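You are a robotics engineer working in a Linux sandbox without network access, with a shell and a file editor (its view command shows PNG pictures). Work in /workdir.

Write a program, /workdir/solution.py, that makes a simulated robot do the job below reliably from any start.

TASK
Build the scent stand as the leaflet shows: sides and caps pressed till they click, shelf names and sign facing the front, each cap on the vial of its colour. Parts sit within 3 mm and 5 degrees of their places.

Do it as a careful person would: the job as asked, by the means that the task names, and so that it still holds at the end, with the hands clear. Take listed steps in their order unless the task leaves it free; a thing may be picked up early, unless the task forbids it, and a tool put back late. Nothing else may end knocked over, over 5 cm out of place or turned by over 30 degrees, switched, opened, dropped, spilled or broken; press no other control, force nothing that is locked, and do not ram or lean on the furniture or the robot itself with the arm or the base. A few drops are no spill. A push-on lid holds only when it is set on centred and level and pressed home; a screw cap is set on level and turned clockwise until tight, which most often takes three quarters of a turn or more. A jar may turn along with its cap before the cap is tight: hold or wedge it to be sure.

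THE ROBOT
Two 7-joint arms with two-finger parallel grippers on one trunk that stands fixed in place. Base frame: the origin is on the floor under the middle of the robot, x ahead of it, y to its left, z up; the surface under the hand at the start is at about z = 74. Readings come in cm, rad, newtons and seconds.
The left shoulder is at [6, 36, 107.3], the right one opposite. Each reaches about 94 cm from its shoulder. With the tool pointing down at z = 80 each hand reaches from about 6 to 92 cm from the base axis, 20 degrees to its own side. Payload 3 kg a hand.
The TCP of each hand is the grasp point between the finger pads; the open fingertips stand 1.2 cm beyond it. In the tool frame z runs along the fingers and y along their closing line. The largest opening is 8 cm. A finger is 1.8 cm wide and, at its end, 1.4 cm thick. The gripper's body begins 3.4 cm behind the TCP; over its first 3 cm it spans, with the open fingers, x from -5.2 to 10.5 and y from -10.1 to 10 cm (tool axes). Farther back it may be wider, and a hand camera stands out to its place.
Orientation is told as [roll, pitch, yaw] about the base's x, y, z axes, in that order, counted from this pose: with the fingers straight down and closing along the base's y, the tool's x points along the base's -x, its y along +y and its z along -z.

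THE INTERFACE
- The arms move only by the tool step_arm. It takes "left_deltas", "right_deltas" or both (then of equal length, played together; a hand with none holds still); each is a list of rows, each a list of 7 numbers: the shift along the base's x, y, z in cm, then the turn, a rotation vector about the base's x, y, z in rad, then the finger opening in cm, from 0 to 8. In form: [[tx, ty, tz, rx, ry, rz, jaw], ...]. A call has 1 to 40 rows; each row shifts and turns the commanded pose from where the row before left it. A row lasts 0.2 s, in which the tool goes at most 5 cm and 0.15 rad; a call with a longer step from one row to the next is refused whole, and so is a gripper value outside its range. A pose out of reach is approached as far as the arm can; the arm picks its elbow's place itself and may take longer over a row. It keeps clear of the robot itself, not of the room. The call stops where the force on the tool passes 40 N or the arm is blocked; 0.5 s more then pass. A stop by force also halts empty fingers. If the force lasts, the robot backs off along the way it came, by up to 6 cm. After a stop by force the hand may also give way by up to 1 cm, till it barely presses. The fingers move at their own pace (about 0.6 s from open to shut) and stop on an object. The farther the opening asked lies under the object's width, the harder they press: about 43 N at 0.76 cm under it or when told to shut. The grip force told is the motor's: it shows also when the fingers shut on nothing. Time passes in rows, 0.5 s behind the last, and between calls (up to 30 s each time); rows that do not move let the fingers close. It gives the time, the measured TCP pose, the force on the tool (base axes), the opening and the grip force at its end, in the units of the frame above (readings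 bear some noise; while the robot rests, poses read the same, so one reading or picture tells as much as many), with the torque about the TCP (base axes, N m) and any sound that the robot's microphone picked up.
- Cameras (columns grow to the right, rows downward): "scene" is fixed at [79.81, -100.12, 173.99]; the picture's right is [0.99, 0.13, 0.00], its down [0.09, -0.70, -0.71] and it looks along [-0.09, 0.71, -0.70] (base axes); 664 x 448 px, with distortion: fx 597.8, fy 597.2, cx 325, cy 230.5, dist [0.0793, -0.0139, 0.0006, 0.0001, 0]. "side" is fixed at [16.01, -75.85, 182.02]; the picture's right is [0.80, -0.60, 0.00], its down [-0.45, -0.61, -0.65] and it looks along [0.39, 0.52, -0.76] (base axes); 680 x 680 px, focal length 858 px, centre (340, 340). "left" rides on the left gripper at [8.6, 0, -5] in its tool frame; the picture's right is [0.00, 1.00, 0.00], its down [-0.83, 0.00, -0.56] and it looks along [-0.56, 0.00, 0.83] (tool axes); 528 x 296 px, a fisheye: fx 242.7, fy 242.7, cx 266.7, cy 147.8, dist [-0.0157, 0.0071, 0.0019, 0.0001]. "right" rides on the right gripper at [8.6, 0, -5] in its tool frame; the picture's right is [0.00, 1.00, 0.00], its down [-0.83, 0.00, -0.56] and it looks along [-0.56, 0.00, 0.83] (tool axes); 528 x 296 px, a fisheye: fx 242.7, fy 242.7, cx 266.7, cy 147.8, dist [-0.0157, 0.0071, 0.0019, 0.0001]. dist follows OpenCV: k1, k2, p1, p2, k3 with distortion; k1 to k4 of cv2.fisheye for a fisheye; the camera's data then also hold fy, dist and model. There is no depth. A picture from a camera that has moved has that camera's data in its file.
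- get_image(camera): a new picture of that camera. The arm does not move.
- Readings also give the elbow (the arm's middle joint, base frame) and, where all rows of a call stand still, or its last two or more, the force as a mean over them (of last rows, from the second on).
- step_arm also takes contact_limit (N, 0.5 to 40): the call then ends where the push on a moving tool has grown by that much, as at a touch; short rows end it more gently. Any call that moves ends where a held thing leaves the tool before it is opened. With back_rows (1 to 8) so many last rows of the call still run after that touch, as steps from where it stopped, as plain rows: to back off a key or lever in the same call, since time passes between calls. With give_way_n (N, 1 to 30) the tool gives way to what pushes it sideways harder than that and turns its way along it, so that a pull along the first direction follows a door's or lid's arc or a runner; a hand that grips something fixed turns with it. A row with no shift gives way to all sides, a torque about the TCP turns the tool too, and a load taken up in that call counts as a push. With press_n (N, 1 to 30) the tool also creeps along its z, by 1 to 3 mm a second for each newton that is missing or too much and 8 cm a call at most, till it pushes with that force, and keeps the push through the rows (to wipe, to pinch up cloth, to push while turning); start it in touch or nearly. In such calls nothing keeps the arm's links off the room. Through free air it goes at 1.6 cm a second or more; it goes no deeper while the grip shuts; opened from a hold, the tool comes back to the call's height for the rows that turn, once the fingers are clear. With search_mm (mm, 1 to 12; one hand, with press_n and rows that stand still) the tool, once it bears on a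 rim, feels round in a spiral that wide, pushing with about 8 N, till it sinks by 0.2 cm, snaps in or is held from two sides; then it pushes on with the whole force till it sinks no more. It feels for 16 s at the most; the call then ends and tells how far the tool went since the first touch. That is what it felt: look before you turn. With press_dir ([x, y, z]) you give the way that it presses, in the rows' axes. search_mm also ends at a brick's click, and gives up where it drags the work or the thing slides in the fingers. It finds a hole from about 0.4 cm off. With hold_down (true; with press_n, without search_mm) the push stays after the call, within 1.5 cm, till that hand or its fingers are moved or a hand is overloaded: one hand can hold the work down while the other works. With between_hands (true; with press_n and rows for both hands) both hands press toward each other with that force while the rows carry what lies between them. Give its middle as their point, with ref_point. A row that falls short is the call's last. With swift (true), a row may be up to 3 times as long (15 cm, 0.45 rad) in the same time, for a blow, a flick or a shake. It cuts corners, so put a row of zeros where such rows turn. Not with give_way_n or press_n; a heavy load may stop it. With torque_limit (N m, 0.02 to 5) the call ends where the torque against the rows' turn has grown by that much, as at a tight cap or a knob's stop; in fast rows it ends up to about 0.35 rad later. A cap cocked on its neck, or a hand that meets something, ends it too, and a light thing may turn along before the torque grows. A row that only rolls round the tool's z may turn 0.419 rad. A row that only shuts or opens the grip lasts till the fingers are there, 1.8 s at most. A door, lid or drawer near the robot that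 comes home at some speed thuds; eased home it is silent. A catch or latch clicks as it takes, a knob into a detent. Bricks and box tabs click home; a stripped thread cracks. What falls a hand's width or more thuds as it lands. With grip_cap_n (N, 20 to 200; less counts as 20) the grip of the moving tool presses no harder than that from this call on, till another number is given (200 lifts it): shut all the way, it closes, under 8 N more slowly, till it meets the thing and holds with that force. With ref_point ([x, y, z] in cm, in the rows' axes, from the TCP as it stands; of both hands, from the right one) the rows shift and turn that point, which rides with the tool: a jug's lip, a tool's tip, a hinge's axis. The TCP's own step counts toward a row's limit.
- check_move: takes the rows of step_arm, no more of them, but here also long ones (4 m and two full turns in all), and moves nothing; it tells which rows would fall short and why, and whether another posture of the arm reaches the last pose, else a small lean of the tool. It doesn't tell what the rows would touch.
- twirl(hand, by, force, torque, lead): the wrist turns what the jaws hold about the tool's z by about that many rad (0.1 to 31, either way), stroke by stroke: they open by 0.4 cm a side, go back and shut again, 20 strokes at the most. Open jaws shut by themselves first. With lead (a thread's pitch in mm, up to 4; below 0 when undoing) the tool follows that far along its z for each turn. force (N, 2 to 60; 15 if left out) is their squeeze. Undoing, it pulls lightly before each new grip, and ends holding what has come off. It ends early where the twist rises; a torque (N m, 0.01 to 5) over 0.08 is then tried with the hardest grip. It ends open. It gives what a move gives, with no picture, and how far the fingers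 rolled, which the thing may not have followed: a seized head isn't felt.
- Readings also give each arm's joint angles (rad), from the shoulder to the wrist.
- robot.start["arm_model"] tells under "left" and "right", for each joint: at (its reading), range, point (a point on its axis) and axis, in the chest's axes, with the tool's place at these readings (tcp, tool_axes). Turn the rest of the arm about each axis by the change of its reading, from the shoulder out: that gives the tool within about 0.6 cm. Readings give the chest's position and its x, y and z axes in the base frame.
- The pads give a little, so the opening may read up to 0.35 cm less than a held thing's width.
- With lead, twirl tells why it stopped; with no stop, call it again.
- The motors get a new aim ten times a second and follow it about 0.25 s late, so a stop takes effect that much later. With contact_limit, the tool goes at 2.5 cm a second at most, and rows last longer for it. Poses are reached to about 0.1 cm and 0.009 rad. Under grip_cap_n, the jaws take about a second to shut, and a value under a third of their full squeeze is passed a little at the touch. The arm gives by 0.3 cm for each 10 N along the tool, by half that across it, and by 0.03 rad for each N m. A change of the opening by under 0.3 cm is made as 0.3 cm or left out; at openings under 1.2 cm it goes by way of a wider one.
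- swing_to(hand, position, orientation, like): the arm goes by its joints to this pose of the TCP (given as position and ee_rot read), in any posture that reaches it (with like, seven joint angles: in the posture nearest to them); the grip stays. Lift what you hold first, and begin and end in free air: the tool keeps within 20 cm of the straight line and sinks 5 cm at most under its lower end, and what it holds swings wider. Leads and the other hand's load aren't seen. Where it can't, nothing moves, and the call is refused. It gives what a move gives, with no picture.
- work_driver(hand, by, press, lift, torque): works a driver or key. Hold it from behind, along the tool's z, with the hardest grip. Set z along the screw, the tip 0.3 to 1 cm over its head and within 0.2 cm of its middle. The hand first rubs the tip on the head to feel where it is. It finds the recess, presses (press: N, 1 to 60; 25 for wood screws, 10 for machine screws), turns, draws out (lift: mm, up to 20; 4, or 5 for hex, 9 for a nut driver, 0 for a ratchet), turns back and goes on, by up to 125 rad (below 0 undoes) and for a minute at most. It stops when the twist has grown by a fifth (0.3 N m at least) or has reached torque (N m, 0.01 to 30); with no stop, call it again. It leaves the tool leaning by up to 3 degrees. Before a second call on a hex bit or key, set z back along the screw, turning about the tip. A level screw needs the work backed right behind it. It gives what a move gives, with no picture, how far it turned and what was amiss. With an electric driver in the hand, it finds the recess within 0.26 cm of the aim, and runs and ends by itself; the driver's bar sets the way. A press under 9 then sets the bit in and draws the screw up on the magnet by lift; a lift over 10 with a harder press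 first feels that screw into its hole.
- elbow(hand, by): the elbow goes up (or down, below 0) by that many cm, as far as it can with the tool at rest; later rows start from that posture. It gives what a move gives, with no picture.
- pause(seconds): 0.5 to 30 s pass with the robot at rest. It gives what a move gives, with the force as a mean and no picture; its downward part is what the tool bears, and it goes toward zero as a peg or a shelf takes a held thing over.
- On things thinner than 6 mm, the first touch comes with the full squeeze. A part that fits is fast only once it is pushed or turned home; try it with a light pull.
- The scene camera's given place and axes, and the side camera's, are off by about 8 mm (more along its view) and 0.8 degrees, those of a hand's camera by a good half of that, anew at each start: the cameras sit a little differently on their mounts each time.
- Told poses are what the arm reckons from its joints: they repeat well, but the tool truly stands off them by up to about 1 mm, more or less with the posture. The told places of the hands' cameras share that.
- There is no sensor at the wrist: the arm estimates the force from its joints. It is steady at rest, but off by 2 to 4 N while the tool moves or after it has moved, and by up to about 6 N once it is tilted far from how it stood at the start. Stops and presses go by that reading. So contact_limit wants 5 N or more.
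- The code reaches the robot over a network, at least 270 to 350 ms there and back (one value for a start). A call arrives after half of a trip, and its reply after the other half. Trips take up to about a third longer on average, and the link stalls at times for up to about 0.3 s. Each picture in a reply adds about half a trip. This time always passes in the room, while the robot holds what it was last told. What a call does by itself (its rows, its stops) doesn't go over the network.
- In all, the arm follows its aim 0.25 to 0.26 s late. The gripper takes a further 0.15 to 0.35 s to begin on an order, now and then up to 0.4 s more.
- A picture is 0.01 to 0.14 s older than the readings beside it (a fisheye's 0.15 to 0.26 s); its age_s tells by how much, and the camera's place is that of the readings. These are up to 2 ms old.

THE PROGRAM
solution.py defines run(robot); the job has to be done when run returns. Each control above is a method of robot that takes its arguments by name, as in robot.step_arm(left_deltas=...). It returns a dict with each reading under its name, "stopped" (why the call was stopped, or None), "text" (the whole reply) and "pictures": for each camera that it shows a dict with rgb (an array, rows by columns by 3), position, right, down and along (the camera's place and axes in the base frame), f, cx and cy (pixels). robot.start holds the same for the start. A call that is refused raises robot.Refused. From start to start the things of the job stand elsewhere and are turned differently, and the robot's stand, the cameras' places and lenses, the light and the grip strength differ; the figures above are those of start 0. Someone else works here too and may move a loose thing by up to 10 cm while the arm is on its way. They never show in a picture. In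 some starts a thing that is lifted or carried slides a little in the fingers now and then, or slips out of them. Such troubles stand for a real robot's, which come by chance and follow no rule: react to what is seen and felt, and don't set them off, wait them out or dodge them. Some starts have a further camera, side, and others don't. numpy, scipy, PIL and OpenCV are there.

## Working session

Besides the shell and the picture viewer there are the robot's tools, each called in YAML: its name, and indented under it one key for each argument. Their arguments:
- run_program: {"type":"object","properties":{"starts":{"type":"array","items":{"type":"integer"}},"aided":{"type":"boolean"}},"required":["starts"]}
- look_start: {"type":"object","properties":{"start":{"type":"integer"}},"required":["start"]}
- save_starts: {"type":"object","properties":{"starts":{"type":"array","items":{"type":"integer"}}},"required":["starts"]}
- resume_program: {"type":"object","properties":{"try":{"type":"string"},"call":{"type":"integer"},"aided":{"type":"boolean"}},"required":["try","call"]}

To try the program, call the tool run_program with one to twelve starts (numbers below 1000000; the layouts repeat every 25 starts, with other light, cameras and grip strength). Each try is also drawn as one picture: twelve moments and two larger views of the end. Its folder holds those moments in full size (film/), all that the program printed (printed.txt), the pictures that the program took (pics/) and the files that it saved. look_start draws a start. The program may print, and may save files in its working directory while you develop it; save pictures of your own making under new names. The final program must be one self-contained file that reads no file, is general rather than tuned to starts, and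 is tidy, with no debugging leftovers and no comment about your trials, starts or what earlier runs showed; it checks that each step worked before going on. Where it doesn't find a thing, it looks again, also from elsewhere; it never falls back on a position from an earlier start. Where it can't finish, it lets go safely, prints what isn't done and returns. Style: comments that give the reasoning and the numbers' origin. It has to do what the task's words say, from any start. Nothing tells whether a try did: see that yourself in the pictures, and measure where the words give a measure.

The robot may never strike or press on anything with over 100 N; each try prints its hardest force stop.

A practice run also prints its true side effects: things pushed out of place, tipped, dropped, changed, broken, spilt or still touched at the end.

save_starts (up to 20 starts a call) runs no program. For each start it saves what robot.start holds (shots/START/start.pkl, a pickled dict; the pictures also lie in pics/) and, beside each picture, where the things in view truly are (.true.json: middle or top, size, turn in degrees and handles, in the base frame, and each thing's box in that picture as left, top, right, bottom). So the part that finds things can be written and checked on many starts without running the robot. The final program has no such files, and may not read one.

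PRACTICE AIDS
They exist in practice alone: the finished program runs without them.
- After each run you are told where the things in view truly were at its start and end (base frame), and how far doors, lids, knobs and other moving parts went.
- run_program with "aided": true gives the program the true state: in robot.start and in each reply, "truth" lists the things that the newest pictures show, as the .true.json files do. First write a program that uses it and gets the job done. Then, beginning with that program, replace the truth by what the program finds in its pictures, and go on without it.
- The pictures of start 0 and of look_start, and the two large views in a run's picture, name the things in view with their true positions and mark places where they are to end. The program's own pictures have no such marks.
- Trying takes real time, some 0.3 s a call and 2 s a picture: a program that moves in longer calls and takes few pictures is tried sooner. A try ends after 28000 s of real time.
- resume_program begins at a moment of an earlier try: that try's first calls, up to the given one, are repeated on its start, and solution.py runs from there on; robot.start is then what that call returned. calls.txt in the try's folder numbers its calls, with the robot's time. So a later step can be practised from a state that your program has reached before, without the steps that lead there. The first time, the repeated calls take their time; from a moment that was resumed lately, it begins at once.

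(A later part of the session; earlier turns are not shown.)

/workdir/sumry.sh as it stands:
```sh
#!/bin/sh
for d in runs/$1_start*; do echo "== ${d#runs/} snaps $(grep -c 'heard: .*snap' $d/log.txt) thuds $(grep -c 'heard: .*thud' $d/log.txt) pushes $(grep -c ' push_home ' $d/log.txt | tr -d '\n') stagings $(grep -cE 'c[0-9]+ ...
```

run_program:
  starts: [53,58,51,52,54,57,59,60,62,63,64,65]

```text
start 53: the program ran to its end; ended at 959 s after 389 calls; force stops 0; side effects: none; picture: runs/025_start53/film.png
truly, at the start (base frame, cm): stand board middle [71.0, -3.0, 74.9], turned -90.0 degrees; brown shelf middle [65.2, 21.0, 74.9], turned 5.0 degrees; orange vial middle [85.9, -27.3, 76.9], turned 62.0 degrees; blue vial middle [74.2, -23.7, 76.9], turned -35.0 degrees; pink shelf middle [85.0, -2.3, 74.9], turned -89.0 degrees; red vial middle [73.2, -37.0, 76.9], turned 157.0 degrees; purple vial middle [81.1, -40.3, 76.9], turned 18.0 degrees; cream shelf middle [74.9, 12.9, 74.9], turned 0.0 degrees; yellow vial middle [82.3, -32.4, 76.9], turned 5.0 degrees; green vial middle [73.5, -30.4, 76.9], turned -14.0 degrees; name board middle [75.4, -17.9, 76.1], turned 174.0 degrees; stepped side middle [73.7, 38.4, 82.5], turned -116.0 degrees; stepped side middle [71.1, 33.0, 82.5], turned -116.0 degrees; orange cap middle [53.3, -25.3, 74.9], turned -71.0 degrees; blue cap middle [62.3, -30.6, 74.9], turned -66.0 degrees; red cap middle [56.2, -14.1, 74.9], turned -109.0 degrees
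truly, at the end (base frame, cm): stand board middle [70.9, -2.9, 74.9], turned -90.0 degrees; brown shelf middle [64.9, -3.0, 78.5], turned -89.0 degrees; orange vial middle [64.8, 1.1, 81.3], turned 6.0 degrees; blue vial middle [65.0, -7.0, 81.3], turned -115.0 degrees; pink shelf middle [70.1, -3.0, 81.5], turned -90.0 degrees; red vial middle [70.1, 1.0, 84.3], turned -126.0 degrees; purple vial middle [70.1, -7.1, 84.3], turned 26.0 degrees; cream shelf middle [75.3, -2.9, 84.5], turned -90.0 degrees; yellow vial middle [75.4, 1.2, 87.3], turned 56.0 degrees; green vial middle [75.4, -6.8, 87.3], turned -108.0 degrees; name board middle [78.8, -2.9, 91.4], turned -90.0 degrees; stepped side middle [71.0, -11.4, 82.7], turned -90.0 degrees; stepped side middle [70.9, 5.6, 82.7], turned -90.0 degrees; orange cap middle [64.8, 1.1, 83.8], turned -62.0 degrees; blue cap middle [65.0, -7.0, 83.8], turned -38.0 degrees; red cap middle [70.1, 1.0, 86.8], turned -108.0 degrees

start 58: the program ran to its end; ended at 1534 s after 412 calls; force stops 0; side effects: none; picture: runs/025_start58/film.png
truly, at the start (base frame, cm): stand board middle [69.3, -2.6, 74.9], turned -86.0 degrees; brown shelf middle [77.6, 19.9, 74.9], turned -2.0 degrees; orange vial middle [86.2, -25.9, 76.9], turned -148.0 degrees; blue vial middle [72.2, -24.6, 76.9], turned -1.0 degrees; pink shelf middle [85.2, -3.3, 74.9], turned -91.0 degrees; red vial middle [74.3, -41.2, 76.9], turned -35.0 degrees; purple vial middle [76.2, -35.4, 76.9], turned -20.0 degrees; cream shelf middle [72.0, 13.3, 74.9], turned 0.0 degrees; yellow vial middle [76.1, -30.4, 76.9], turned -3.0 degrees; green vial middle [80.0, -24.6, 76.9], turned -10.0 degrees; name board middle [73.7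, -18.4, 76.1], turned 172.0 degrees; stepped side middle [63.6, 38.3, 82.5], turned -73.0 degrees; stepped side middle [65.4, 32.5, 82.5], turned -73.0 degrees; orange cap middle [58.2, -30.2, 74.9], turned -101.0 degrees; blue cap middle [51.9, -30.7, 74.9], turned 18.0 degrees; red cap middle [54.5, -21.1, 74.9], turned -106.0 degrees
truly, at the end (base frame, cm): stand board middle [69.3, -2.6, 74.9], turned -86.0 degrees; brown shelf middle [77.6, 19.9, 74.9], turned -2.0 degrees; orange vial middle [86.2, -25.9, 76.9], turned -148.0 degrees; blue vial middle [72.2, -24.6, 76.9], turned -1.0 degrees; pink shelf middle [45.1, 2.5, 74.9], turned 90.0 degrees; red vial middle [74.3, -41.2, 76.9], turned -35.0 degrees; purple vial middle [76.2, -35.4, 76.9], turned -20.0 degrees; cream shelf middle [72.0, 13.3, 74.9], turned 0.0 degrees; yellow vial middle [76.1, -30.4, 76.9], turned -3.0 degrees; green vial middle [80.0, -24.6, 76.9], turned -10.0 degrees; name board middle [52.5, 2.4, 76.1], turned -90.0 degrees; stepped side middle [63.6, 38.3, 82.5], turned -73.0 degrees; stepped side middle [65.3, 32.5, 82.5], turned -73.0 degrees; orange cap middle [58.2, -30.2, 74.9], turned -101.0 degrees; blue cap middle [51.9, -30.7, 74.9], turned 18.0 degrees; red cap middle [54.5, -21.1, 74.9], turned -106.0 degrees
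Not finished: the left side is not to be found.  Not in place: left side, right side, brown shelf, pink shelf, cream shelf, sign, orange vial, blue vial, red vial, purple vial, yellow vial, green vial, orange cap, blue cap, red cap, purple cap, yellow cap, green cap.

start 51: the program ran to its end; ended at 964 s after 398 calls; force stops 0; side effects: none; picture: runs/025_start51/film.png
truly, at the start (base frame, cm): stand board middle [70.0, -8.7, 74.9], turned -88.0 degrees; brown shelf middle [69.0, 18.7, 74.9], turned 4.0 degrees; orange vial middle [87.6, -35.9, 76.9], turned -21.0 degrees; blue vial middle [74.1, -27.8, 76.9], turned 8.0 degrees; pink shelf middle [87.3, -8.7, 74.9], turned -89.0 degrees; red vial middle [72.8, -41.1, 76.9], turned -14.0 degrees; purple vial middle [84.7, -45.0, 76.9], turned 16.0 degrees; cream shelf middle [78.9, 8.5, 74.9], turned -9.0 degrees; yellow vial middle [79.6, -38.8, 76.9], turned -11.0 degrees; green vial middle [85.7, -29.8, 76.9], turned 120.0 degrees; name board middle [72.0, -23.0, 76.1], turned -180.0 degrees; stepped side middle [78.4, 32.8, 82.5], turned -81.0 degrees; stepped side middle [79.4, 26.9, 82.5], turned -81.0 degrees; orange cap middle [51.8, -30.8, 74.9], turned -102.0 degrees; blue cap middle [56.3, -40.8, 74.9], turned -44.0 degrees; red cap middle [75.0, -33.2, 74.9], turned -61.0 degrees
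truly, at the end (base frame, cm): stand board middle [70.0, -8.6, 74.9], turned -87.0 degrees; brown shelf middle [64.0, -9.1, 78.5], turned -87.0 degrees; orange vial middle [63.8, -5.0, 81.3], turned -8.0 degrees; blue vial middle [64.2, -13.0, 81.3], turned -83.0 degrees; pink shelf middle [69.2, -8.6, 81.5], turned -87.0 degrees; red vial middle [69.0, -4.7, 84.3], turned 56.0 degrees; purple vial middle [69.5, -12.6, 84.3], turned 37.0 degrees; cream shelf middle [74.4, -8.4, 84.5], turned -87.0 degrees; yellow vial middle [74.2, -4.4, 87.3], turned 68.0 degrees; green vial middle [74.7, -12.4, 87.3], turned 63.0 degrees; name board middle [77.9, -8.1, 91.4], turned -87.0 degrees; stepped side middle [70.5, -17.1, 82.7], turned -87.0 degrees; stepped side middle [69.5, -0.1, 82.7], turned -86.0 degrees; orange cap middle [63.8, -5.0, 83.8], turned 64.0 degrees; blue cap middle [64.2, -13.0, 83.8], turned -55.0 degrees; red cap middle [69.0, -4.7, 86.8], turned 4.0 degrees

start 52: the program ran to its end; ended at 1133 s after 466 calls; force stops 1, the hardest at 40 N; side effects: none; picture: runs/025_start52/film.png
truly, at the start (base frame, cm): stand board middle [67.2, -3.0, 74.9], turned 161.0 degrees; brown shelf middle [71.6, 21.8, 74.9], turned -7.0 degrees; orange vial middle [86.9, -23.3, 76.9], turned -15.0 degrees; blue vial middle [72.1, -22.8, 76.9], turned 1.0 degrees; pink shelf middle [86.5, -5.1, 74.9], turned -90.0 degrees; red vial middle [80.8, -29.9, 76.9], turned 17.0 degrees; purple vial middle [91.9, -34.4, 76.9], turned 2.0 degrees; cream shelf middle [72.0, 13.3, 74.9], turned 0.0 degrees; yellow vial middle [74.5, -32.6, 76.9], turned -12.0 degrees; green vial middle [81.9, -24.7, 76.9], turned 3.0 degrees; name board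 middle [73.2, -18.8, 76.1], turned -180.0 degrees; stepped side middle [62.5, 36.8, 82.5], turned -104.0 degrees; stepped side middle [61.1, 31.0, 82.5], turned -104.0 degrees; orange cap middle [52.7, -32.0, 74.9], turned -154.0 degrees; blue cap middle [72.5, -41.7, 74.9], turned 102.0 degrees; red cap middle [66.8, -25.7, 74.9], turned -79.0 degrees
truly, at the end (base frame, cm): stand board middle [67.2, -3.0, 74.9], turned 161.0 degrees; brown shelf middle [69.3, 2.7, 78.5], turned 161.0 degrees; orange vial middle [73.2, 1.5, 81.3], turned 120.0 degrees; blue vial middle [65.6, 4.0, 81.3], turned 132.0 degrees; pink shelf middle [67.6, -2.2, 81.5], turned 161.0 degrees; red vial middle [71.5, -3.6, 84.3], turned -177.0 degrees; purple vial middle [63.8, -0.9, 84.3], turned -84.0 degrees; cream shelf middle [65.9, -7.1, 84.5], turned 161.0 degrees; yellow vial middle [69.8, -8.3, 87.3], turned 117.0 degrees; green vial middle [62.1, -5.7, 87.3], turned 166.0 degrees; name board middle [64.6, -10.4, 91.4], turned 161.0 degrees; stepped side middle [59.2, -0.3, 82.7], turned 161.0 degrees; stepped side middle [75.3, -5.8, 82.7], turned 161.0 degrees; orange cap middle [73.2, 1.5, 83.8], turned 136.0 degrees; blue cap middle [65.6, 4.0, 83.8], turned 143.0 degrees; red cap middle [71.5, -3.6, 86.8], turned 48.0 degrees

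start 54: the program ran to its end; ended at 1292 s after 488 calls; force stops 0; side effects: none; picture: runs/025_start54/film.png
truly, at the start (base frame, cm): stand board middle [54.4, 7.3, 74.9], turned -92.0 degrees; brown shelf middle [67.7, 32.0, 74.9], turned 0.0 degrees; orange vial middle [77.1, -11.6, 76.9], turned 7.0 degrees; blue vial middle [64.3, -13.0, 76.9], turned 17.0 degrees; pink shelf middle [72.8, 3.0, 74.9], turned -83.0 degrees; red vial middle [75.6, -20.4, 76.9], turned 160.0 degrees; purple vial middle [83.8, -14.7, 76.9], turned -29.0 degrees; cream shelf middle [67.7, 24.6, 74.9], turned -2.0 degrees; yellow vial middle [63.1, -24.4, 76.9], turned -21.0 degrees; green vial middle [64.7, -18.6, 76.9], turned 25.0 degrees; name board middle [52.4, -8.0, 76.1], turned -179.0 degrees; stepped side middle [68.1, 46.1, 82.5], turned -98.0 degrees; stepped side middle [67.2, 40.2, 82.5], turned -98.0 degrees; orange cap middle [45.9, -14.9, 74.9], turned -84.0 degrees; blue cap middle [51.5, -19.8, 74.9], turned -103.0 degrees; red cap middle [58.7, -13.8, 74.9], turned -72.0 degrees
truly, at the end (base frame, cm): stand board middle [54.3, 7.2, 74.9], turned -92.0 degrees; brown shelf middle [48.3, 7.4, 78.5], turned -92.0 degrees; orange vial middle [48.4, 11.4, 81.3], turned -104.0 degrees; blue vial middle [48.1, 3.4, 81.3], turned -63.0 degrees; pink shelf middle [53.5, 7.3, 81.5], turned -92.0 degrees; red vial middle [53.7, 11.3, 84.3], turned -152.0 degrees; purple vial middle [53.3, 3.3, 84.3], turned -72.0 degrees; cream shelf middle [58.7, 7.1, 84.5], turned -92.0 degrees; yellow vial middle [58.9, 11.1, 87.3], turned -126.0 degrees; green vial middle [58.6, 3.1, 87.3], turned -85.0 degrees; name board middle [62.2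, 6.9, 91.4], turned -92.0 degrees; stepped side middle [54.0, -1.2, 82.7], turned -92.0 degrees; stepped side middle [54.6, 15.7, 82.7], turned -92.0 degrees; orange cap middle [48.4, 11.4, 83.8], turned -41.0 degrees; blue cap middle [48.1, 3.4, 83.8], turned -115.0 degrees; red cap middle [53.7, 11.3, 86.8], turned 165.0 degrees

start 57: the program ran to its end; ended at 1023 s after 415 calls; force stops 0; side effects: none; picture: runs/025_start57/film.png
truly, at the start (base frame, cm): stand board middle [61.2, -8.7, 74.9], turned -95.0 degrees; brown shelf middle [58.2, 16.7, 74.9], turned -9.0 degrees; orange vial middle [74.2, -33.9, 76.9], turned -18.0 degrees; blue vial middle [65.2, -28.2, 76.9], turned 5.0 degrees; pink shelf middle [76.5, -8.1, 74.9], turned -89.0 degrees; red vial middle [64.5, -43.2, 76.9], turned 0.0 degrees; purple vial middle [81.3, -33.0, 76.9], turned -16.0 degrees; cream shelf middle [63.6, 7.8, 74.9], turned 3.0 degrees; yellow vial middle [66.9, -36.3, 76.9], turned 9.0 degrees; green vial middle [70.9, -28.0, 76.9], turned 72.0 degrees; name board middle [62.0, -23.0, 76.1], turned 180.0 degrees; stepped side middle [71.5, 31.0, 82.5], turned -88.0 degrees; stepped side middle [71.6, 25.0, 82.5], turned -88.0 degrees; orange cap middle [40.7, -27.8, 74.9], turned -64.0 degrees; blue cap middle [56.6, -43.0, 74.9], turned -77.0 degrees; red cap middle [56.9, -27.2, 74.9], turned 11.0 degrees
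truly, at the end (base frame, cm): stand board middle [61.2, -8.7, 74.9], turned -95.0 degrees; brown shelf middle [55.2, -8.2, 78.5], turned -95.0 degrees; orange vial middle [55.5, -4.2, 81.3], turned -129.0 degrees; blue vial middle [54.9, -12.1, 81.3], turned 51.0 degrees; pink shelf middle [60.2, -8.6, 81.5], turned -95.0 degrees; red vial middle [60.6, -4.6, 84.3], turned -159.0 degrees; purple vial middle [59.9, -12.6, 84.3], turned -87.0 degrees; cream shelf middle [65.5, -9.0, 84.5], turned -95.0 degrees; yellow vial middle [66.0, -5.0, 87.3], turned -88.0 degrees; green vial middle [65.2, -12.9, 87.3], turned -3.0 degrees; name board middle [69.0, -9.4, 91.4], turned -95.0 degrees; stepped side middle [60.4, -17.2, 82.7], turned -94.0 degrees; stepped side middle [61.9, -0.2, 82.7], turned -95.0 degrees; orange cap middle [55.5, -4.2, 83.8], turned 24.0 degrees; blue cap middle [54.9, -12.1, 83.8], turned -35.0 degrees; red cap middle [60.6, -4.6, 86.8], turned -118.0 degrees

start 59: the program ran to its end; ended at 1577 s after 429 calls; force stops 0; side effects: none; picture: runs/025_start59/film.png
truly, at the start (base frame, cm): stand board middle [61.8, -2.2, 74.9], turned -93.0 degrees; brown shelf middle [64.2, 22.6, 74.9], turned 11.0 degrees; orange vial middle [79.6, -31.0, 76.9], turned 16.0 degrees; blue vial middle [63.4, -23.4, 76.9], turned 2.0 degrees; pink shelf middle [77.5, -2.3, 74.9], turned -96.0 degrees; red vial middle [62.9, -36.5, 76.9], turned -7.0 degrees; purple vial middle [76.1, -24.6, 76.9], turned 154.0 degrees; cream shelf middle [58.8, 13.4, 74.9], turned -1.0 degrees; yellow vial middle [63.7, -30.9, 76.9], turned 10.0 degrees; green vial middle [69.5, -26.5, 76.9], turned 61.0 degrees; name board middle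 [62.0, -18.0, 76.1], turned 180.0 degrees; stepped side middle [69.5, 38.4, 82.5], turned -88.0 degrees; stepped side middle [69.6, 32.4, 82.5], turned -88.0 degrees; orange cap middle [43.8, -29.1, 74.9], turned -174.0 degrees; blue cap middle [69.8, -39.2, 74.9], turned -124.0 degrees; red cap middle [47.3, -12.6, 74.9], turned -78.0 degrees
truly, at the end (base frame, cm): stand board middle [61.8, -2.2, 74.9], turned -93.0 degrees; brown shelf middle [64.2, 22.6, 74.9], turned 11.0 degrees; orange vial middle [79.6, -31.0, 76.9], turned 16.0 degrees; blue vial middle [63.4, -23.4, 76.9], turned 2.0 degrees; pink shelf middle [37.6, -0.1, 74.9], turned 90.0 degrees; red vial middle [62.9, -36.5, 76.9], turned -7.0 degrees; purple vial middle [76.1, -24.6, 76.9], turned 154.0 degrees; cream shelf middle [58.8, 13.4, 74.9], turned -1.0 degrees; yellow vial middle [63.7, -30.9, 76.9], turned 10.0 degrees; green vial middle [69.5, -26.5, 76.9], turned 61.0 degrees; name board middle [62.0, -18.0, 76.1], turned 180.0 degrees; stepped side middle [69.5, 38.4, 82.5], turned -88.0 degrees; stepped side middle [69.2, 32.4, 83.1], turned -88.0 degrees; orange cap middle [43.8, -29.1, 74.9], turned -174.0 degrees; blue cap middle [69.8, -39.2, 74.9], turned -124.0 degrees; red cap middle [47.3, -12.6, 74.9], turned -78.0 degrees
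Not finished: the left side is not to be found.  Not in place: left side, right side, brown shelf, pink shelf, cream shelf, sign, orange vial, blue vial, red vial, purple vial, yellow vial, green vial, orange cap, blue cap, red cap, purple cap, yellow cap, green cap.

start 60: the program ran to its end; ended at 950 s after 401 calls; force stops 0; side effects: none; picture: runs/025_start60/film.png
truly, at the start (base frame, cm): stand board middle [67.0, -8.3, 74.9], turned -95.0 degrees; brown shelf middle [67.0, 16.0, 74.9], turned 2.0 degrees; orange vial middle [80.1, -36.1, 76.9], turned 15.0 degrees; blue vial middle [74.8, -28.7, 76.9], turned 16.0 degrees; pink shelf middle [84.2, -7.6, 74.9], turned -87.0 degrees; red vial middle [72.3, -40.4, 76.9], turned 13.0 degrees; purple vial middle [72.4, -47.7, 76.9], turned 103.0 degrees; cream shelf middle [71.9, 9.1, 74.9], turned 0.0 degrees; yellow vial middle [73.7, -35.2, 76.9], turned 6.0 degrees; green vial middle [85.8, -31.8, 76.9], turned -6.0 degrees; name board middle [77.2, -24.1, 76.1], turned -179.0 degrees; stepped side middle [71.6, 31.4, 82.5], turned -127.0 degrees; stepped side middle [68.0, 26.6, 82.5], turned -127.0 degrees; orange cap middle [51.3, -31.6, 74.9], turned -77.0 degrees; blue cap middle [65.8, -43.7, 74.9], turned -103.0 degrees; red cap middle [56.4, -23.4, 74.9], turned -93.0 degrees
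truly, at the end (base frame, cm): stand board middle [66.9, -8.3, 74.9], turned -94.0 degrees; brown shelf middle [60.9, -7.9, 78.5], turned -94.0 degrees; orange vial middle [61.2, -3.8, 81.3], turned 76.0 degrees; blue vial middle [60.6, -11.8, 81.3], turned 34.0 degrees; pink shelf middle [66.1, -8.3, 81.5], turned -94.0 degrees; red vial middle [66.5, -4.3, 84.3], turned -69.0 degrees; purple vial middle [65.9, -12.2, 84.3], turned 169.0 degrees; cream shelf middle [71.3, -8.7, 84.5], turned -94.0 degrees; yellow vial middle [71.6, -4.6, 87.3], turned -77.0 degrees; green vial middle [71.1, -12.6, 87.3], turned -66.0 degrees; name board middle [74.8, -9.0, 91.4], turned -95.0 degrees; stepped side middle [66.3, -16.8, 82.7], turned -94.0 degrees; stepped side middle [67.6, 0.1, 82.7], turned -95.0 degrees; orange cap middle [61.2, -3.8, 83.8], turned 70.0 degrees; blue cap middle [60.6, -11.8, 83.8], turned -121.0 degrees; red cap middle [66.5, -4.3, 86.8], turned 131.0 degrees

start 62: the program ran to its end; ended at 930 s after 397 calls; force stops 0; side effects: none; picture: runs/025_start62/film.png
truly, at the start (base frame, cm): stand board middle [53.4, -7.6, 74.9], turned 12.0 degrees; brown shelf middle [66.1, 15.5, 74.9], turned -5.0 degrees; orange vial middle [83.1, -33.5, 76.9], turned 1.0 degrees; blue vial middle [69.8, -29.2, 76.9], turned 9.0 degrees; pink shelf middle [76.7, -9.1, 74.9], turned -96.0 degrees; red vial middle [69.5, -42.0, 76.9], turned -22.0 degrees; purple vial middle [77.2, -43.1, 76.9], turned -17.0 degrees; cream shelf middle [70.7, 8.1, 74.9], turned 0.0 degrees; yellow vial middle [77.4, -36.2, 76.9], turned 9.0 degrees; green vial middle [76.4, -30.0, 76.9], turned -12.0 degrees; name board middle [67.0,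 -23.0, 76.1], turned 180.0 degrees; stepped side middle [75.3, 31.1, 82.5], turned -121.0 degrees; stepped side middle [72.3, 26.0, 82.5], turned -121.0 degrees; orange cap middle [49.1, -26.0, 74.9], turned -91.0 degrees; blue cap middle [62.7, -42.7, 74.9], turned -106.0 degrees; red cap middle [63.7, -28.4, 74.9], turned -84.0 degrees
truly, at the end (base frame, cm): stand board middle [53.3, -7.7, 74.9], turned 12.0 degrees; brown shelf middle [54.6, -13.7, 78.5], turned 12.0 degrees; orange vial middle [50.7, -14.6, 81.3], turned 84.0 degrees; blue vial middle [58.6, -12.9, 81.3], turned -67.0 degrees; pink shelf middle [53.5, -8.6, 81.5], turned 12.0 degrees; red vial middle [49.6, -9.5, 84.3], turned -32.0 degrees; purple vial middle [57.5, -7.8, 84.3], turned -28.0 degrees; cream shelf middle [52.4, -3.5, 84.5], turned 12.0 degrees; yellow vial middle [48.5, -4.4, 87.3], turned 23.0 degrees; green vial middle [56.4, -2.7, 87.3], turned 21.0 degrees; name board middle [51.7, 0.0, 91.4], turned 12.0 degrees; stepped side middle [61.6, -5.9, 82.7], turned 12.0 degrees; stepped side middle [45.0, -9.4, 82.7], turned 12.0 degrees; orange cap middle [50.7, -14.6, 83.8], turned -109.0 degrees; blue cap middle [58.6, -12.9, 83.8], turned 56.0 degrees; red cap middle [49.6, -9.5, 86.8], turned -148.0 degrees

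start 63: the program ran to its end; ended at 971 s after 342 calls; force stops 0; side effects: none; picture: runs/025_start63/film.png
truly, at the start (base frame, cm): stand board middle [68.7, 1.0, 74.9], turned -89.0 degrees; brown shelf middle [62.6, 26.9, 74.9], turned -4.0 degrees; orange vial middle [85.6, -23.4, 76.9], turned -5.0 degrees; blue vial middle [79.6, -24.0, 76.9], turned 107.0 degrees; pink shelf middle [86.0, 1.2, 74.9], turned -100.0 degrees; red vial middle [75.8, -33.9, 76.9], turned -6.0 degrees; purple vial middle [67.9, -38.2, 76.9], turned 86.0 degrees; cream shelf middle [75.0, 17.3, 74.9], turned 3.0 degrees; yellow vial middle [73.2, -26.9, 76.9], turned -4.0 degrees; green vial middle [73.9, -22.0, 76.9], turned -12.0 degrees; name board middle [73.4, -13.6, 76.1], turned 180.0 degrees; stepped side middle [59.1, 41.2, 82.5], turned -84.0 degrees; stepped side middle [59.7, 35.2, 82.5], turned -84.0 degrees; orange cap middle [52.0, -10.7, 74.9], turned -174.0 degrees; blue cap middle [62.0, -24.9, 74.9], turned -116.0 degrees; red cap middle [67.6, -20.4, 74.9], turned -76.0 degrees
truly, at the end (base frame, cm): 
Not finished: the brown shelf is not to be found.  Not in place: brown shelf, pink shelf, cream shelf, sign, orange vial, blue vial, red vial, purple vial, yellow vial, green vial, orange cap, blue cap, red cap, purple cap, yellow cap, green cap.

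start 64: the program ran to its end; ended at 1018 s after 411 calls; force stops 0; side effects: none; picture: runs/025_start64/film.png
truly, at the start (base frame, cm): stand board middle [62.7, -3.0, 74.9], turned -92.0 degrees; brown shelf middle [63.9, 21.2, 74.9], turned -4.0 degrees; orange vial middle [81.5, -27.9, 76.9], turned 27.0 degrees; blue vial middle [67.3, -24.5, 76.9], turned 7.0 degrees; pink shelf middle [78.9, -2.1, 74.9], turned -92.0 degrees; red vial middle [79.3, -36.7, 76.9], turned -24.0 degrees; purple vial middle [71.2, -41.1, 76.9], turned -60.0 degrees; cream shelf middle [67.0, 13.3, 74.9], turned 0.0 degrees; yellow vial middle [68.6, -31.3, 76.9], turned -2.0 degrees; green vial middle [74.3, -28.4, 76.9], turned 6.0 degrees; name board middle [70.4, -19.5, 76.1], turned -179.0 degrees; stepped side middle [57.9, 37.2, 82.5], turned -60.0 degrees; stepped side middle [60.8, 31.9, 82.5], turned -60.0 degrees; orange cap middle [49.0, -25.7, 74.9], turned -107.0 degrees; blue cap middle [51.3, -35.1, 74.9], turned -120.0 degrees; red cap middle [61.7, -24.1, 74.9], turned -90.0 degrees
truly, at the end (base frame, cm): stand board middle [62.7, -3.0, 74.9], turned -92.0 degrees; brown shelf middle [56.5, -2.9, 78.5], turned -92.0 degrees; orange vial middle [56.7, 1.2, 81.3], turned -62.0 degrees; blue vial middle [56.4, -6.8, 81.3], turned 42.0 degrees; pink shelf middle [61.9, -2.9, 81.5], turned -92.0 degrees; red vial middle [62.0, 1.1, 84.3], turned 29.0 degrees; purple vial middle [61.8, -7.0, 84.3], turned 7.0 degrees; cream shelf middle [67.0, -3.2, 84.5], turned -92.0 degrees; yellow vial middle [67.2, 0.8, 87.3], turned -121.0 degrees; green vial middle [67.0, -7.2, 87.3], turned -85.0 degrees; name board middle [70.5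, -3.3, 91.4], turned -92.0 degrees; stepped side middle [62.4, -11.5, 82.7], turned -92.0 degrees; stepped side middle [63.0, 5.5, 82.7], turned -92.0 degrees; orange cap middle [56.7, 1.2, 83.8], turned 110.0 degrees; blue cap middle [56.4, -6.8, 83.8], turned 60.0 degrees; red cap middle [62.0, 1.1, 86.8], turned 151.0 degrees

start 65: the program ran to its end; ended at 1020 s after 434 calls; force stops 0; side effects: none; picture: runs/025_start65/film.png
truly, at the start (base frame, cm): stand board middle [68.3, -2.8, 74.9], turned -88.0 degrees; brown shelf middle [60.3, 21.7, 74.9], turned -5.0 degrees; orange vial middle [79.3, -30.1, 76.9], turned -31.0 degrees; blue vial middle [68.3, -25.5, 76.9], turned -6.0 degrees; pink shelf middle [83.0, -7.3, 74.9], turned 91.0 degrees; red vial middle [67.0, -38.7, 76.9], turned -3.0 degrees; purple vial middle [82.1, -37.2, 76.9], turned 35.0 degrees; cream shelf middle [68.2, 13.3, 74.9], turned 4.0 degrees; yellow vial middle [68.6, -33.5, 76.9], turned 0.0 degrees; green vial middle [82.2, -23.5, 76.9], turned -125.0 degrees; name board middle [67.4, -17.4, 76.1], turned 177.0 degrees; stepped side middle [56.1, 36.8, 82.5], turned -99.0 degrees; stepped side middle [55.1, 30.9, 82.5], turned -99.0 degrees; orange cap middle [47.6, -22.2, 74.9], turned -76.0 degrees; blue cap middle [72.6, -38.8, 74.9], turned -88.0 degrees; red cap middle [73.3, -22.3, 74.9], turned 107.0 degrees
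truly, at the end (base frame, cm): stand board middle [68.3, -2.8, 74.9], turned -88.0 degrees; brown shelf middle [62.2, -3.0, 78.5], turned -88.0 degrees; orange vial middle [62.1, 0.9, 81.3], turned -42.0 degrees; blue vial middle [62.3, -6.9, 81.3], turned 50.0 degrees; pink shelf middle [67.5, -2.7, 81.5], turned -88.0 degrees; red vial middle [67.4, 1.3, 84.3], turned 86.0 degrees; purple vial middle [67.7, -6.7, 84.3], turned 49.0 degrees; cream shelf middle [72.7, -2.6, 84.5], turned -88.0 degrees; yellow vial middle [72.7, 1.4, 87.3], turned 95.0 degrees; green vial middle [72.9, -6.5, 87.3], turned -92.0 degrees; name board middle [76.2, -2.5, 91.4], turned -88.0 degrees; stepped side middle [68.6, -11.3, 82.7], turned -88.0 degrees; stepped side middle [68.1, 5.7, 82.7], turned -88.0 degrees; orange cap middle [62.1, 0.9, 83.8], turned 31.0 degrees; blue cap middle [62.3, -6.9, 83.8], turned -133.0 degrees; red cap middle [67.4, 1.3, 86.8], turned 23.0 degrees
```

```bash
cd /workdir && W=200 ./sumry.sh 025; cat lg.sh
```

```text
== 025_start51 snaps 8 thuds 0 pushes 0 stagings 3 handovers 0 real 1227 s mounted 18
== 025_start52 snaps 8 thuds 1 pushes 1 stagings 6 handovers 0 real 1336 s mounted 18
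 c43 r [86.22 -5.28 76.66] F [-0.6 0.0 0.5] open 4.75 stopped in row 4 (right hand): F passed its limit at 40 N (the readings are from after the stop)
 c48 !! set_down the pink shelf slipped out of the fingers
 c237 !! take the orange vial is not where it was
== 025_start53 snaps 8 thuds 0 pushes 0 stagings 2 handovers 0 real 1190 s mounted 18
== 025_start54 snaps 8 thuds 0 pushes 1 stagings 1 handovers 1 real 1555 s mounted 18
 c46 !! insert the left side slipped out of the fingers
 c131 !! insert the right side slipped out of the fingers
== 025_start57 snaps 8 thuds 0 pushes 1 stagings 3 handovers 0 real 1285 s mounted 18
== 025_start58 snaps 0 thuds 0 pushes 0 stagings 2 handovers 0 real 1656 s mounted 0
 c78 !! take the left side has slid in the fingers
 c123 !! seek the left side is not to be found
 c172 !! seek the left side is not to be found
 c219 !! seek the left side is not to be found
 c268 !! seek the left side is not to be found
 c315 !! seek the left side is not to be found
 c362 !! seek the left side is not to be found
 c409 !! seek the left side is not to be found
== 025_start59 snaps 0 thuds 0 pushes 0 stagings 1 handovers 0 real 1718 s mounted 0
 c63 !! insert the left side slipped out of the fingers
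 c111 !! seek the left side is not to be found
 c158 !! seek the left side is not to be found
 c205 !! seek the left side is not to be found
 c252 !! seek the left side is not to be found
 c334 !! seek the right arm fell short
 c379 !! seek the left side is not to be found
 c426 !! seek the left side is not to be found
== 025_start60 snaps 8 thuds 1 pushes 1 stagings 1 handovers 0 real 1233 s mounted 18
 c139 !! insert the cream shelf slipped out of the fingers
== 025_start62 snaps 8 thuds 0 pushes 1 stagings 2 handovers 0 real 1168 s mounted 18
== 025_start63 snaps 2 thuds 2 pushes 1 stagings 5 handovers 0 real 1383 s mounted 2
 c47 !! set_down the pink shelf slipped out of the fingers
 c138 !! take the left arm stopped in row 6 (left hand): the force on the tool changed by as much as was asked; the commanded pose now lies on the row's line, as far along as the tool got
 c183 !! insert the stand is not where it was
 c216 !! seek the brown shelf is not to be found
 c235 !! seek the brown shelf is not to be found
 c254 !! seek the brown shelf is not to be found
 c273 !! seek the brown shelf is not to be found
 c292 !! seek the brown shelf is not to be found
 c311 !! seek the brown shelf is not to be found
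 c330 !! seek the brown shelf is not to be found
== 025_start64 snaps 8 thuds 0 pushes 2 stagings 2 handovers 0 real 1270 s mounted 18
== 025_start65 snaps 8 thuds 0 pushes 2 stagings 4 handovers 0 real 1225 s mounted 18
#!/bin/sh
# lg.sh run [from-call [to-call]]: compact log
awk -v a=${2:-0} -v b=${3:-99999} '/^ *[0-9.]+ c[0-9]+/{n=substr($2,2)+0; if(n>=a&&n<=b) print}' runs/$1/log.txt | sed -E "s/^ *[0-9.]+ //; s/ +/ /g; s/'//g; s/\{contact_limit: 7.0\}/CL/; s/stopped in row [0-9]+ \([a-z]+ hand\): F changed by as much as was asked/TOUCH/; s/press_n: /P/; s/give_way_n: /gw/; s/-0\.0+([] ])/0\1/g; s/([[ ])0\.0+([] ])/\10\2/g; s/([[ \/s-])0\./\1./g; s/\{hand: [a-z]+\}/relax/" | cut -c1-${W:-170}
```

```bash
cd /workdir && head -90 runs/025_start58/log.txt | cut -c1-260
```

```text
   0.0 c0 key 66.0
   0.0 c0 survey
  51.4 c22   search purple vial 0.48 [76.2 -35.4 76.9] up[-0.0 0.0 1.0] views [11, 14, 16, 18, 20, 22]
 124.3 c36   marks {'board': ['21.2', '-9.0'], 'brown shelf': ['5.3', '-0.3'], 'pink shelf': ['6.6', '0.0'], 'cream shelf': ['6.3', '-0.5'], 'sign': ['3.5', '-0.7']}
 124.3 c36 ['[-0.818 -0.026 -0.164 0.006 -0.000 -0.010]', '[0.150 0.104 0.255 0.005 0.009 0.002]']
 124.3 c36 {'board': '[69.3 -2.7]-86', 'rack': '[64.5 35.4]-73', 'left side': '[65.4 32.6]-73', 'right side': '[63.6 38.3]-73', 'brown shelf': '[77.6 20.0]-2', 'pink shelf': '[85.2 -3.2]-91', 'cream shelf': '[72.0 13.3]0', 'sign': '[73.7 -18.4]172', 'orange vi
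 124.3 c36 take pink shelf right 0.77 h-1 l20 > h180 l20 grip[8.1 -0.3 2.4][45 2 74]
 141.6 c39    fit 39 pink shelf [0.03 -0.01 0.05] [0.0 -0.1 -0.0] s0.72/0.61 n278
 146.5 c41      r {'contact_limit': 7.0} [84.78 -11.44 76.35] F [-0.4 0.5 1.4] open 6.79 
 148.7 c42      r  [84.77 -11.45 76.40] F [0.6 -0.2 0.3] open 5.67 
 150.3 c44    held 44 pink shelf [0.00 -0.00 0.00] [-0.0 0.0 -0.0] s0.61
 150.3 c44 set_down right 0.77 h-1 l20 > h180 l20 grip[8.1 -0.3 2.4][45 2 74]
 160.5 c46      r {'hand': 'right', 'by': np.float64(32.65875839648531)} [45.13 10.79 84.88] F [0.2 -0.3 -2.0] open 5.67 
 160.5 c47    held 47 pink shelf [0.00 -0.00 0.00] [-0.0 -0.0 0.0] s0.69
 167.3 c49      r {'contact_limit': 7.0} [45.41 10.61 76.38] F [0.5 -1.8 3.4] open 5.67 stopped in row 14 (right hand): F changed by as much as was asked
 168.7 c50      r  [45.40 10.61 76.39] F [1.4 -1.2 -0.9] open 6.85 
 170.8 c52    fit 52 pink shelf [0.01 -0.10 -0.02] [-0.1 0.0 0.5] s0.80/0.75 n276
 170.8 c52 take sign right 0.80 h-8 l-5 > h90 l-5 grip[0.0 0.0 3.6][52 2 74]
 180.1 c54      r {'hand': 'right', 'by': np.float64(32.65875839648531)} [73.62 -18.41 83.62] F [1.5 0.1 -1.1] open 3.07 
 180.1 c55    fit 55 sign [0.09 0.01 0.01] [-0.0 -0.0 0.1] s0.91/0.91 n56
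 184.9 c57      r {'contact_limit': 7.0} [73.81 -18.36 77.58] F [-0.2 -2.1 0.5] open 3.07 
 186.8 c58      r  [73.81 -18.36 77.60] F [0.0 -0.5 -1.6] open 1.8 
 188.4 c60    held 60 sign [0.00 -0.00 0.00] [0.0 -0.0 0.0] s0.90
 188.4 c60 set_down right 0.80 h-8 l-5 > h90 l-5 grip[0.0 0.0 3.6][52 2 74]
 193.4 c62    held 62 sign [-0.00 -0.00 0.00] [0.0 0.0 0.0] s1.00
 200.3 c64      r {'contact_limit': 7.0} [52.53 2.57 77.56] F [0.8 -0.3 0.9] open 1.8 stopped in row 14 (right hand): F changed by as much as was asked
 201.6 c65      r  [52.53 2.57 77.55] F [0.9 -0.5 0.7] open 3.1 
 203.7 c67    fit 67 sign [-0.04 0.10 0.01] [0.0 -0.0 0.1] s1.00/1.00 n56
 203.7 c67 take left side left 1.00 h17 l5 > h4 l5 grip[0.0 7.8 12.4][69 6 76]
 222.5 c70    fit 70 left side [0.03 0.00 -0.01] [-0.0 -0.0 0.1] s0.91/0.82 n92
 228.3 c72      l {'contact_limit': 7.0} [72.77 34.81 88.05] F [1.1 1.3 -1.1] open 2.51 
 230.2 c73      l  [72.76 34.83 88.07] F [1.1 1.6 -1.1] open 1.21 
 231.9 c75    held 75 left side [0.10 -0.01 1.51] [-0.3 4.0 0.2] s0.61
 234.5 c76      l {'contact_limit': 7.0} [72.85 34.89 90.49] F [-1.5 0.4 -2.0] open 1.15 stopped in row 4 (left hand): F changed by as much as was asked
 235.9 c77      l  [72.85 34.79 90.53] F [-1.0 1.8 -1.3] open 2.54 
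 238.0 c78 !! take the left side has slid in the fingers
 238.0 c78 recover
 243.0 c80      r {'hand': 'right'} [57.97 -67.98 112.02] F [1.8 -0.8 -0.7] open 3.1 
 244.1 c81      l {'hand': 'left'} [57.94 68.02 112.04] F [-0.1 1.1 0.9] open 2.54 
 244.1 c81 review  
 264.3 c89 seek left side  
 264.3 c89   search left side 0.20 [74.2 44.1 82.7] up[0.0 -1.0 -0.0] views [83, 85, 87, 89]
 288.4 c95   search left side 0.15 [73.6 43.9 81.9] up[-0.0 0.0 1.0] views [87, 89, 91, 93, 95]
 347.9 c117   search left side 0.50 [65.3 32.6 82.9] up[0.0 -0.0 1.0] views [106, 109, 111, 113, 115, 117]
 395.0 c123   search left side 0.12 [78.9 35.7 81.9] up[-0.0 -0.0 1.0] views [115, 117, 119, 121, 123]
 395.0 c123 !! seek the left side is not to be found
 395.0 c123   checks cream shelf 0.77/0.10, brown shelf 0.91/0.17, right side 0.00/0.08, rack 0.71/0.10
 395.0 c123 recover
 412.5 c125      r {'hand': 'right'} [58.06 -67.99 111.93] F [-0.1 -1.9 0.4] open 8.0 
 413.8 c126      l {'hand': 'left'} [57.97 68.00 112.04] F [-2.1 1.0 -0.8] open 8.0 
 413.8 c126 review  
 442.0 c136    fit 136 board [0.03 -0.03 0.11] [0.0 0.1 0.0] s0.92/0.92 n1316
 442.0 c136 seek left side  
 442.0 c136   search left side 0.45 [63.4 48.6 82.7] up[-0.0 -1.0 -0.0] views [128, 131, 134, 136]
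 476.0 c143   search left side 0.18 [57.6 36.2 82.7] up[0.0 -1.0 0.0] views [134, 136, 139, 141, 143]
 538.5 c165   search left side 0.33 [72.7 -59.1 82.7] up[0.0 -1.0 0.0] views [154, 157, 159, 161, 163, 165]
 582.7 c172   search left side 0.25 [73.5 -61.4 82.0] up[-0.1 -0.1 1.0] views [163, 165, 168, 170, 172]
 582.7 c172 !! seek the left side is not to be found
 582.7 c172   checks sign 0.88/0.22, cream shelf 0.66/0.19
 582.7 c172 recover
 600.4 c174      r {'hand': 'right'} [58.00 -68.04 112.04] F [0.4 0.4 -0.3] open 8.0 
 601.6 c175      l {'hand': 'left'} [57.99 68.03 111.95] F [0.3 1.1 -0.9] open 8.0 
 601.6 c175 review  
 631.1 c184    fit 184 board [0.00 0.05 0.05] [-0.0 0.1 -0.0] s0.91/0.90 n1366
 631.1 c184 seek left side  
 631.1 c184   search left side 0.48 [66.1 42.9 82.7] up[0.0 -1.0 -0.0] views [177, 180, 182, 184]
 661.5 c190   search left side 0.19 [74.6 40.7 82.7] up[-0.0 -1.0 -0.0] views [182, 184, 186, 188, 190]
 722.1 c212   search left side 0.32 [76.1 -60.6 82.7] up[0.0 -1.0 0.0] views [201, 204, 206, 208, 210, 212]
 773.2 c219   search left side 0.20 [80.7 -59.7 74.6] up[-1.0 0.0 -0.0] views [210, 212, 215, 217, 219]
 773.2 c219 !! seek the left side is not to be found
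 773.2 c219   checks sign 0.88/0.13, cream shelf 0.52/0.17
 773.2 c219 recover
 787.2 c221      r {'hand': 'right'} [58.05 -68.00 112.02] F [1.0 -0.9 1.4] open 8.0 
 790.4 c222      l {'hand': 'left'} [57.99 67.99 111.97] F [-0.8 2.6 -2.9] open 8.0 
 790.4 c222 review  
 818.1 c232    fit 232 board [-0.01 -0.02 -0.03] [-0.0 0.0 0.1] s0.91/0.91 n1316
 818.1 c232 seek left side  
 818.1 c232   search left side 0.46 [65.0 44.4 81.9] up[0.0 0.0 1.0] views [224, 227, 230, 232]
 855.1 c239   search left side 0.18 [57.7 36.6 82.7] up[-0.0 -1.0 -0.0] views [230, 232, 235, 237, 239]
 916.2 c261   search left side 0.38 [72.7 -59.3 82.7] up[0.0 -1.0 0.0] views [250, 253, 255, 257, 259, 261]
 961.8 c268   search left side 0.24 [73.2 -61.4 82.2] up[-0.0 -0.1 1.0] views [259, 261, 264, 266, 268]
 961.8 c268 !! seek the left side is not to be found
 961.8 c268   checks sign 0.89/0.17, cream shelf 0.66/0.16
 961.8 c268 recover
 978.9 c270      r {'hand': 'right'} [57.99 -67.93 112.02] F [0.7 -1.6 -0.1] open 8.0 
 980.3 c271      l {'hand': 'left'} [58.07 67.97 111.99] F [-0.3 1.0 -2.1] open 8.0 
 980.3 c271 review  
1011.3 c280    fit 280 board [-0.01 -0.01 0.01] [0.0 0.1 0.0] s0.91/0.90 n1366
1011.3 c280 seek left side  
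1011.3 c280   search left side 0.46 [66.7 44.3 82.7] up[-0.0 -1.0 -0.0] views [273, 276, 278, 280]
```

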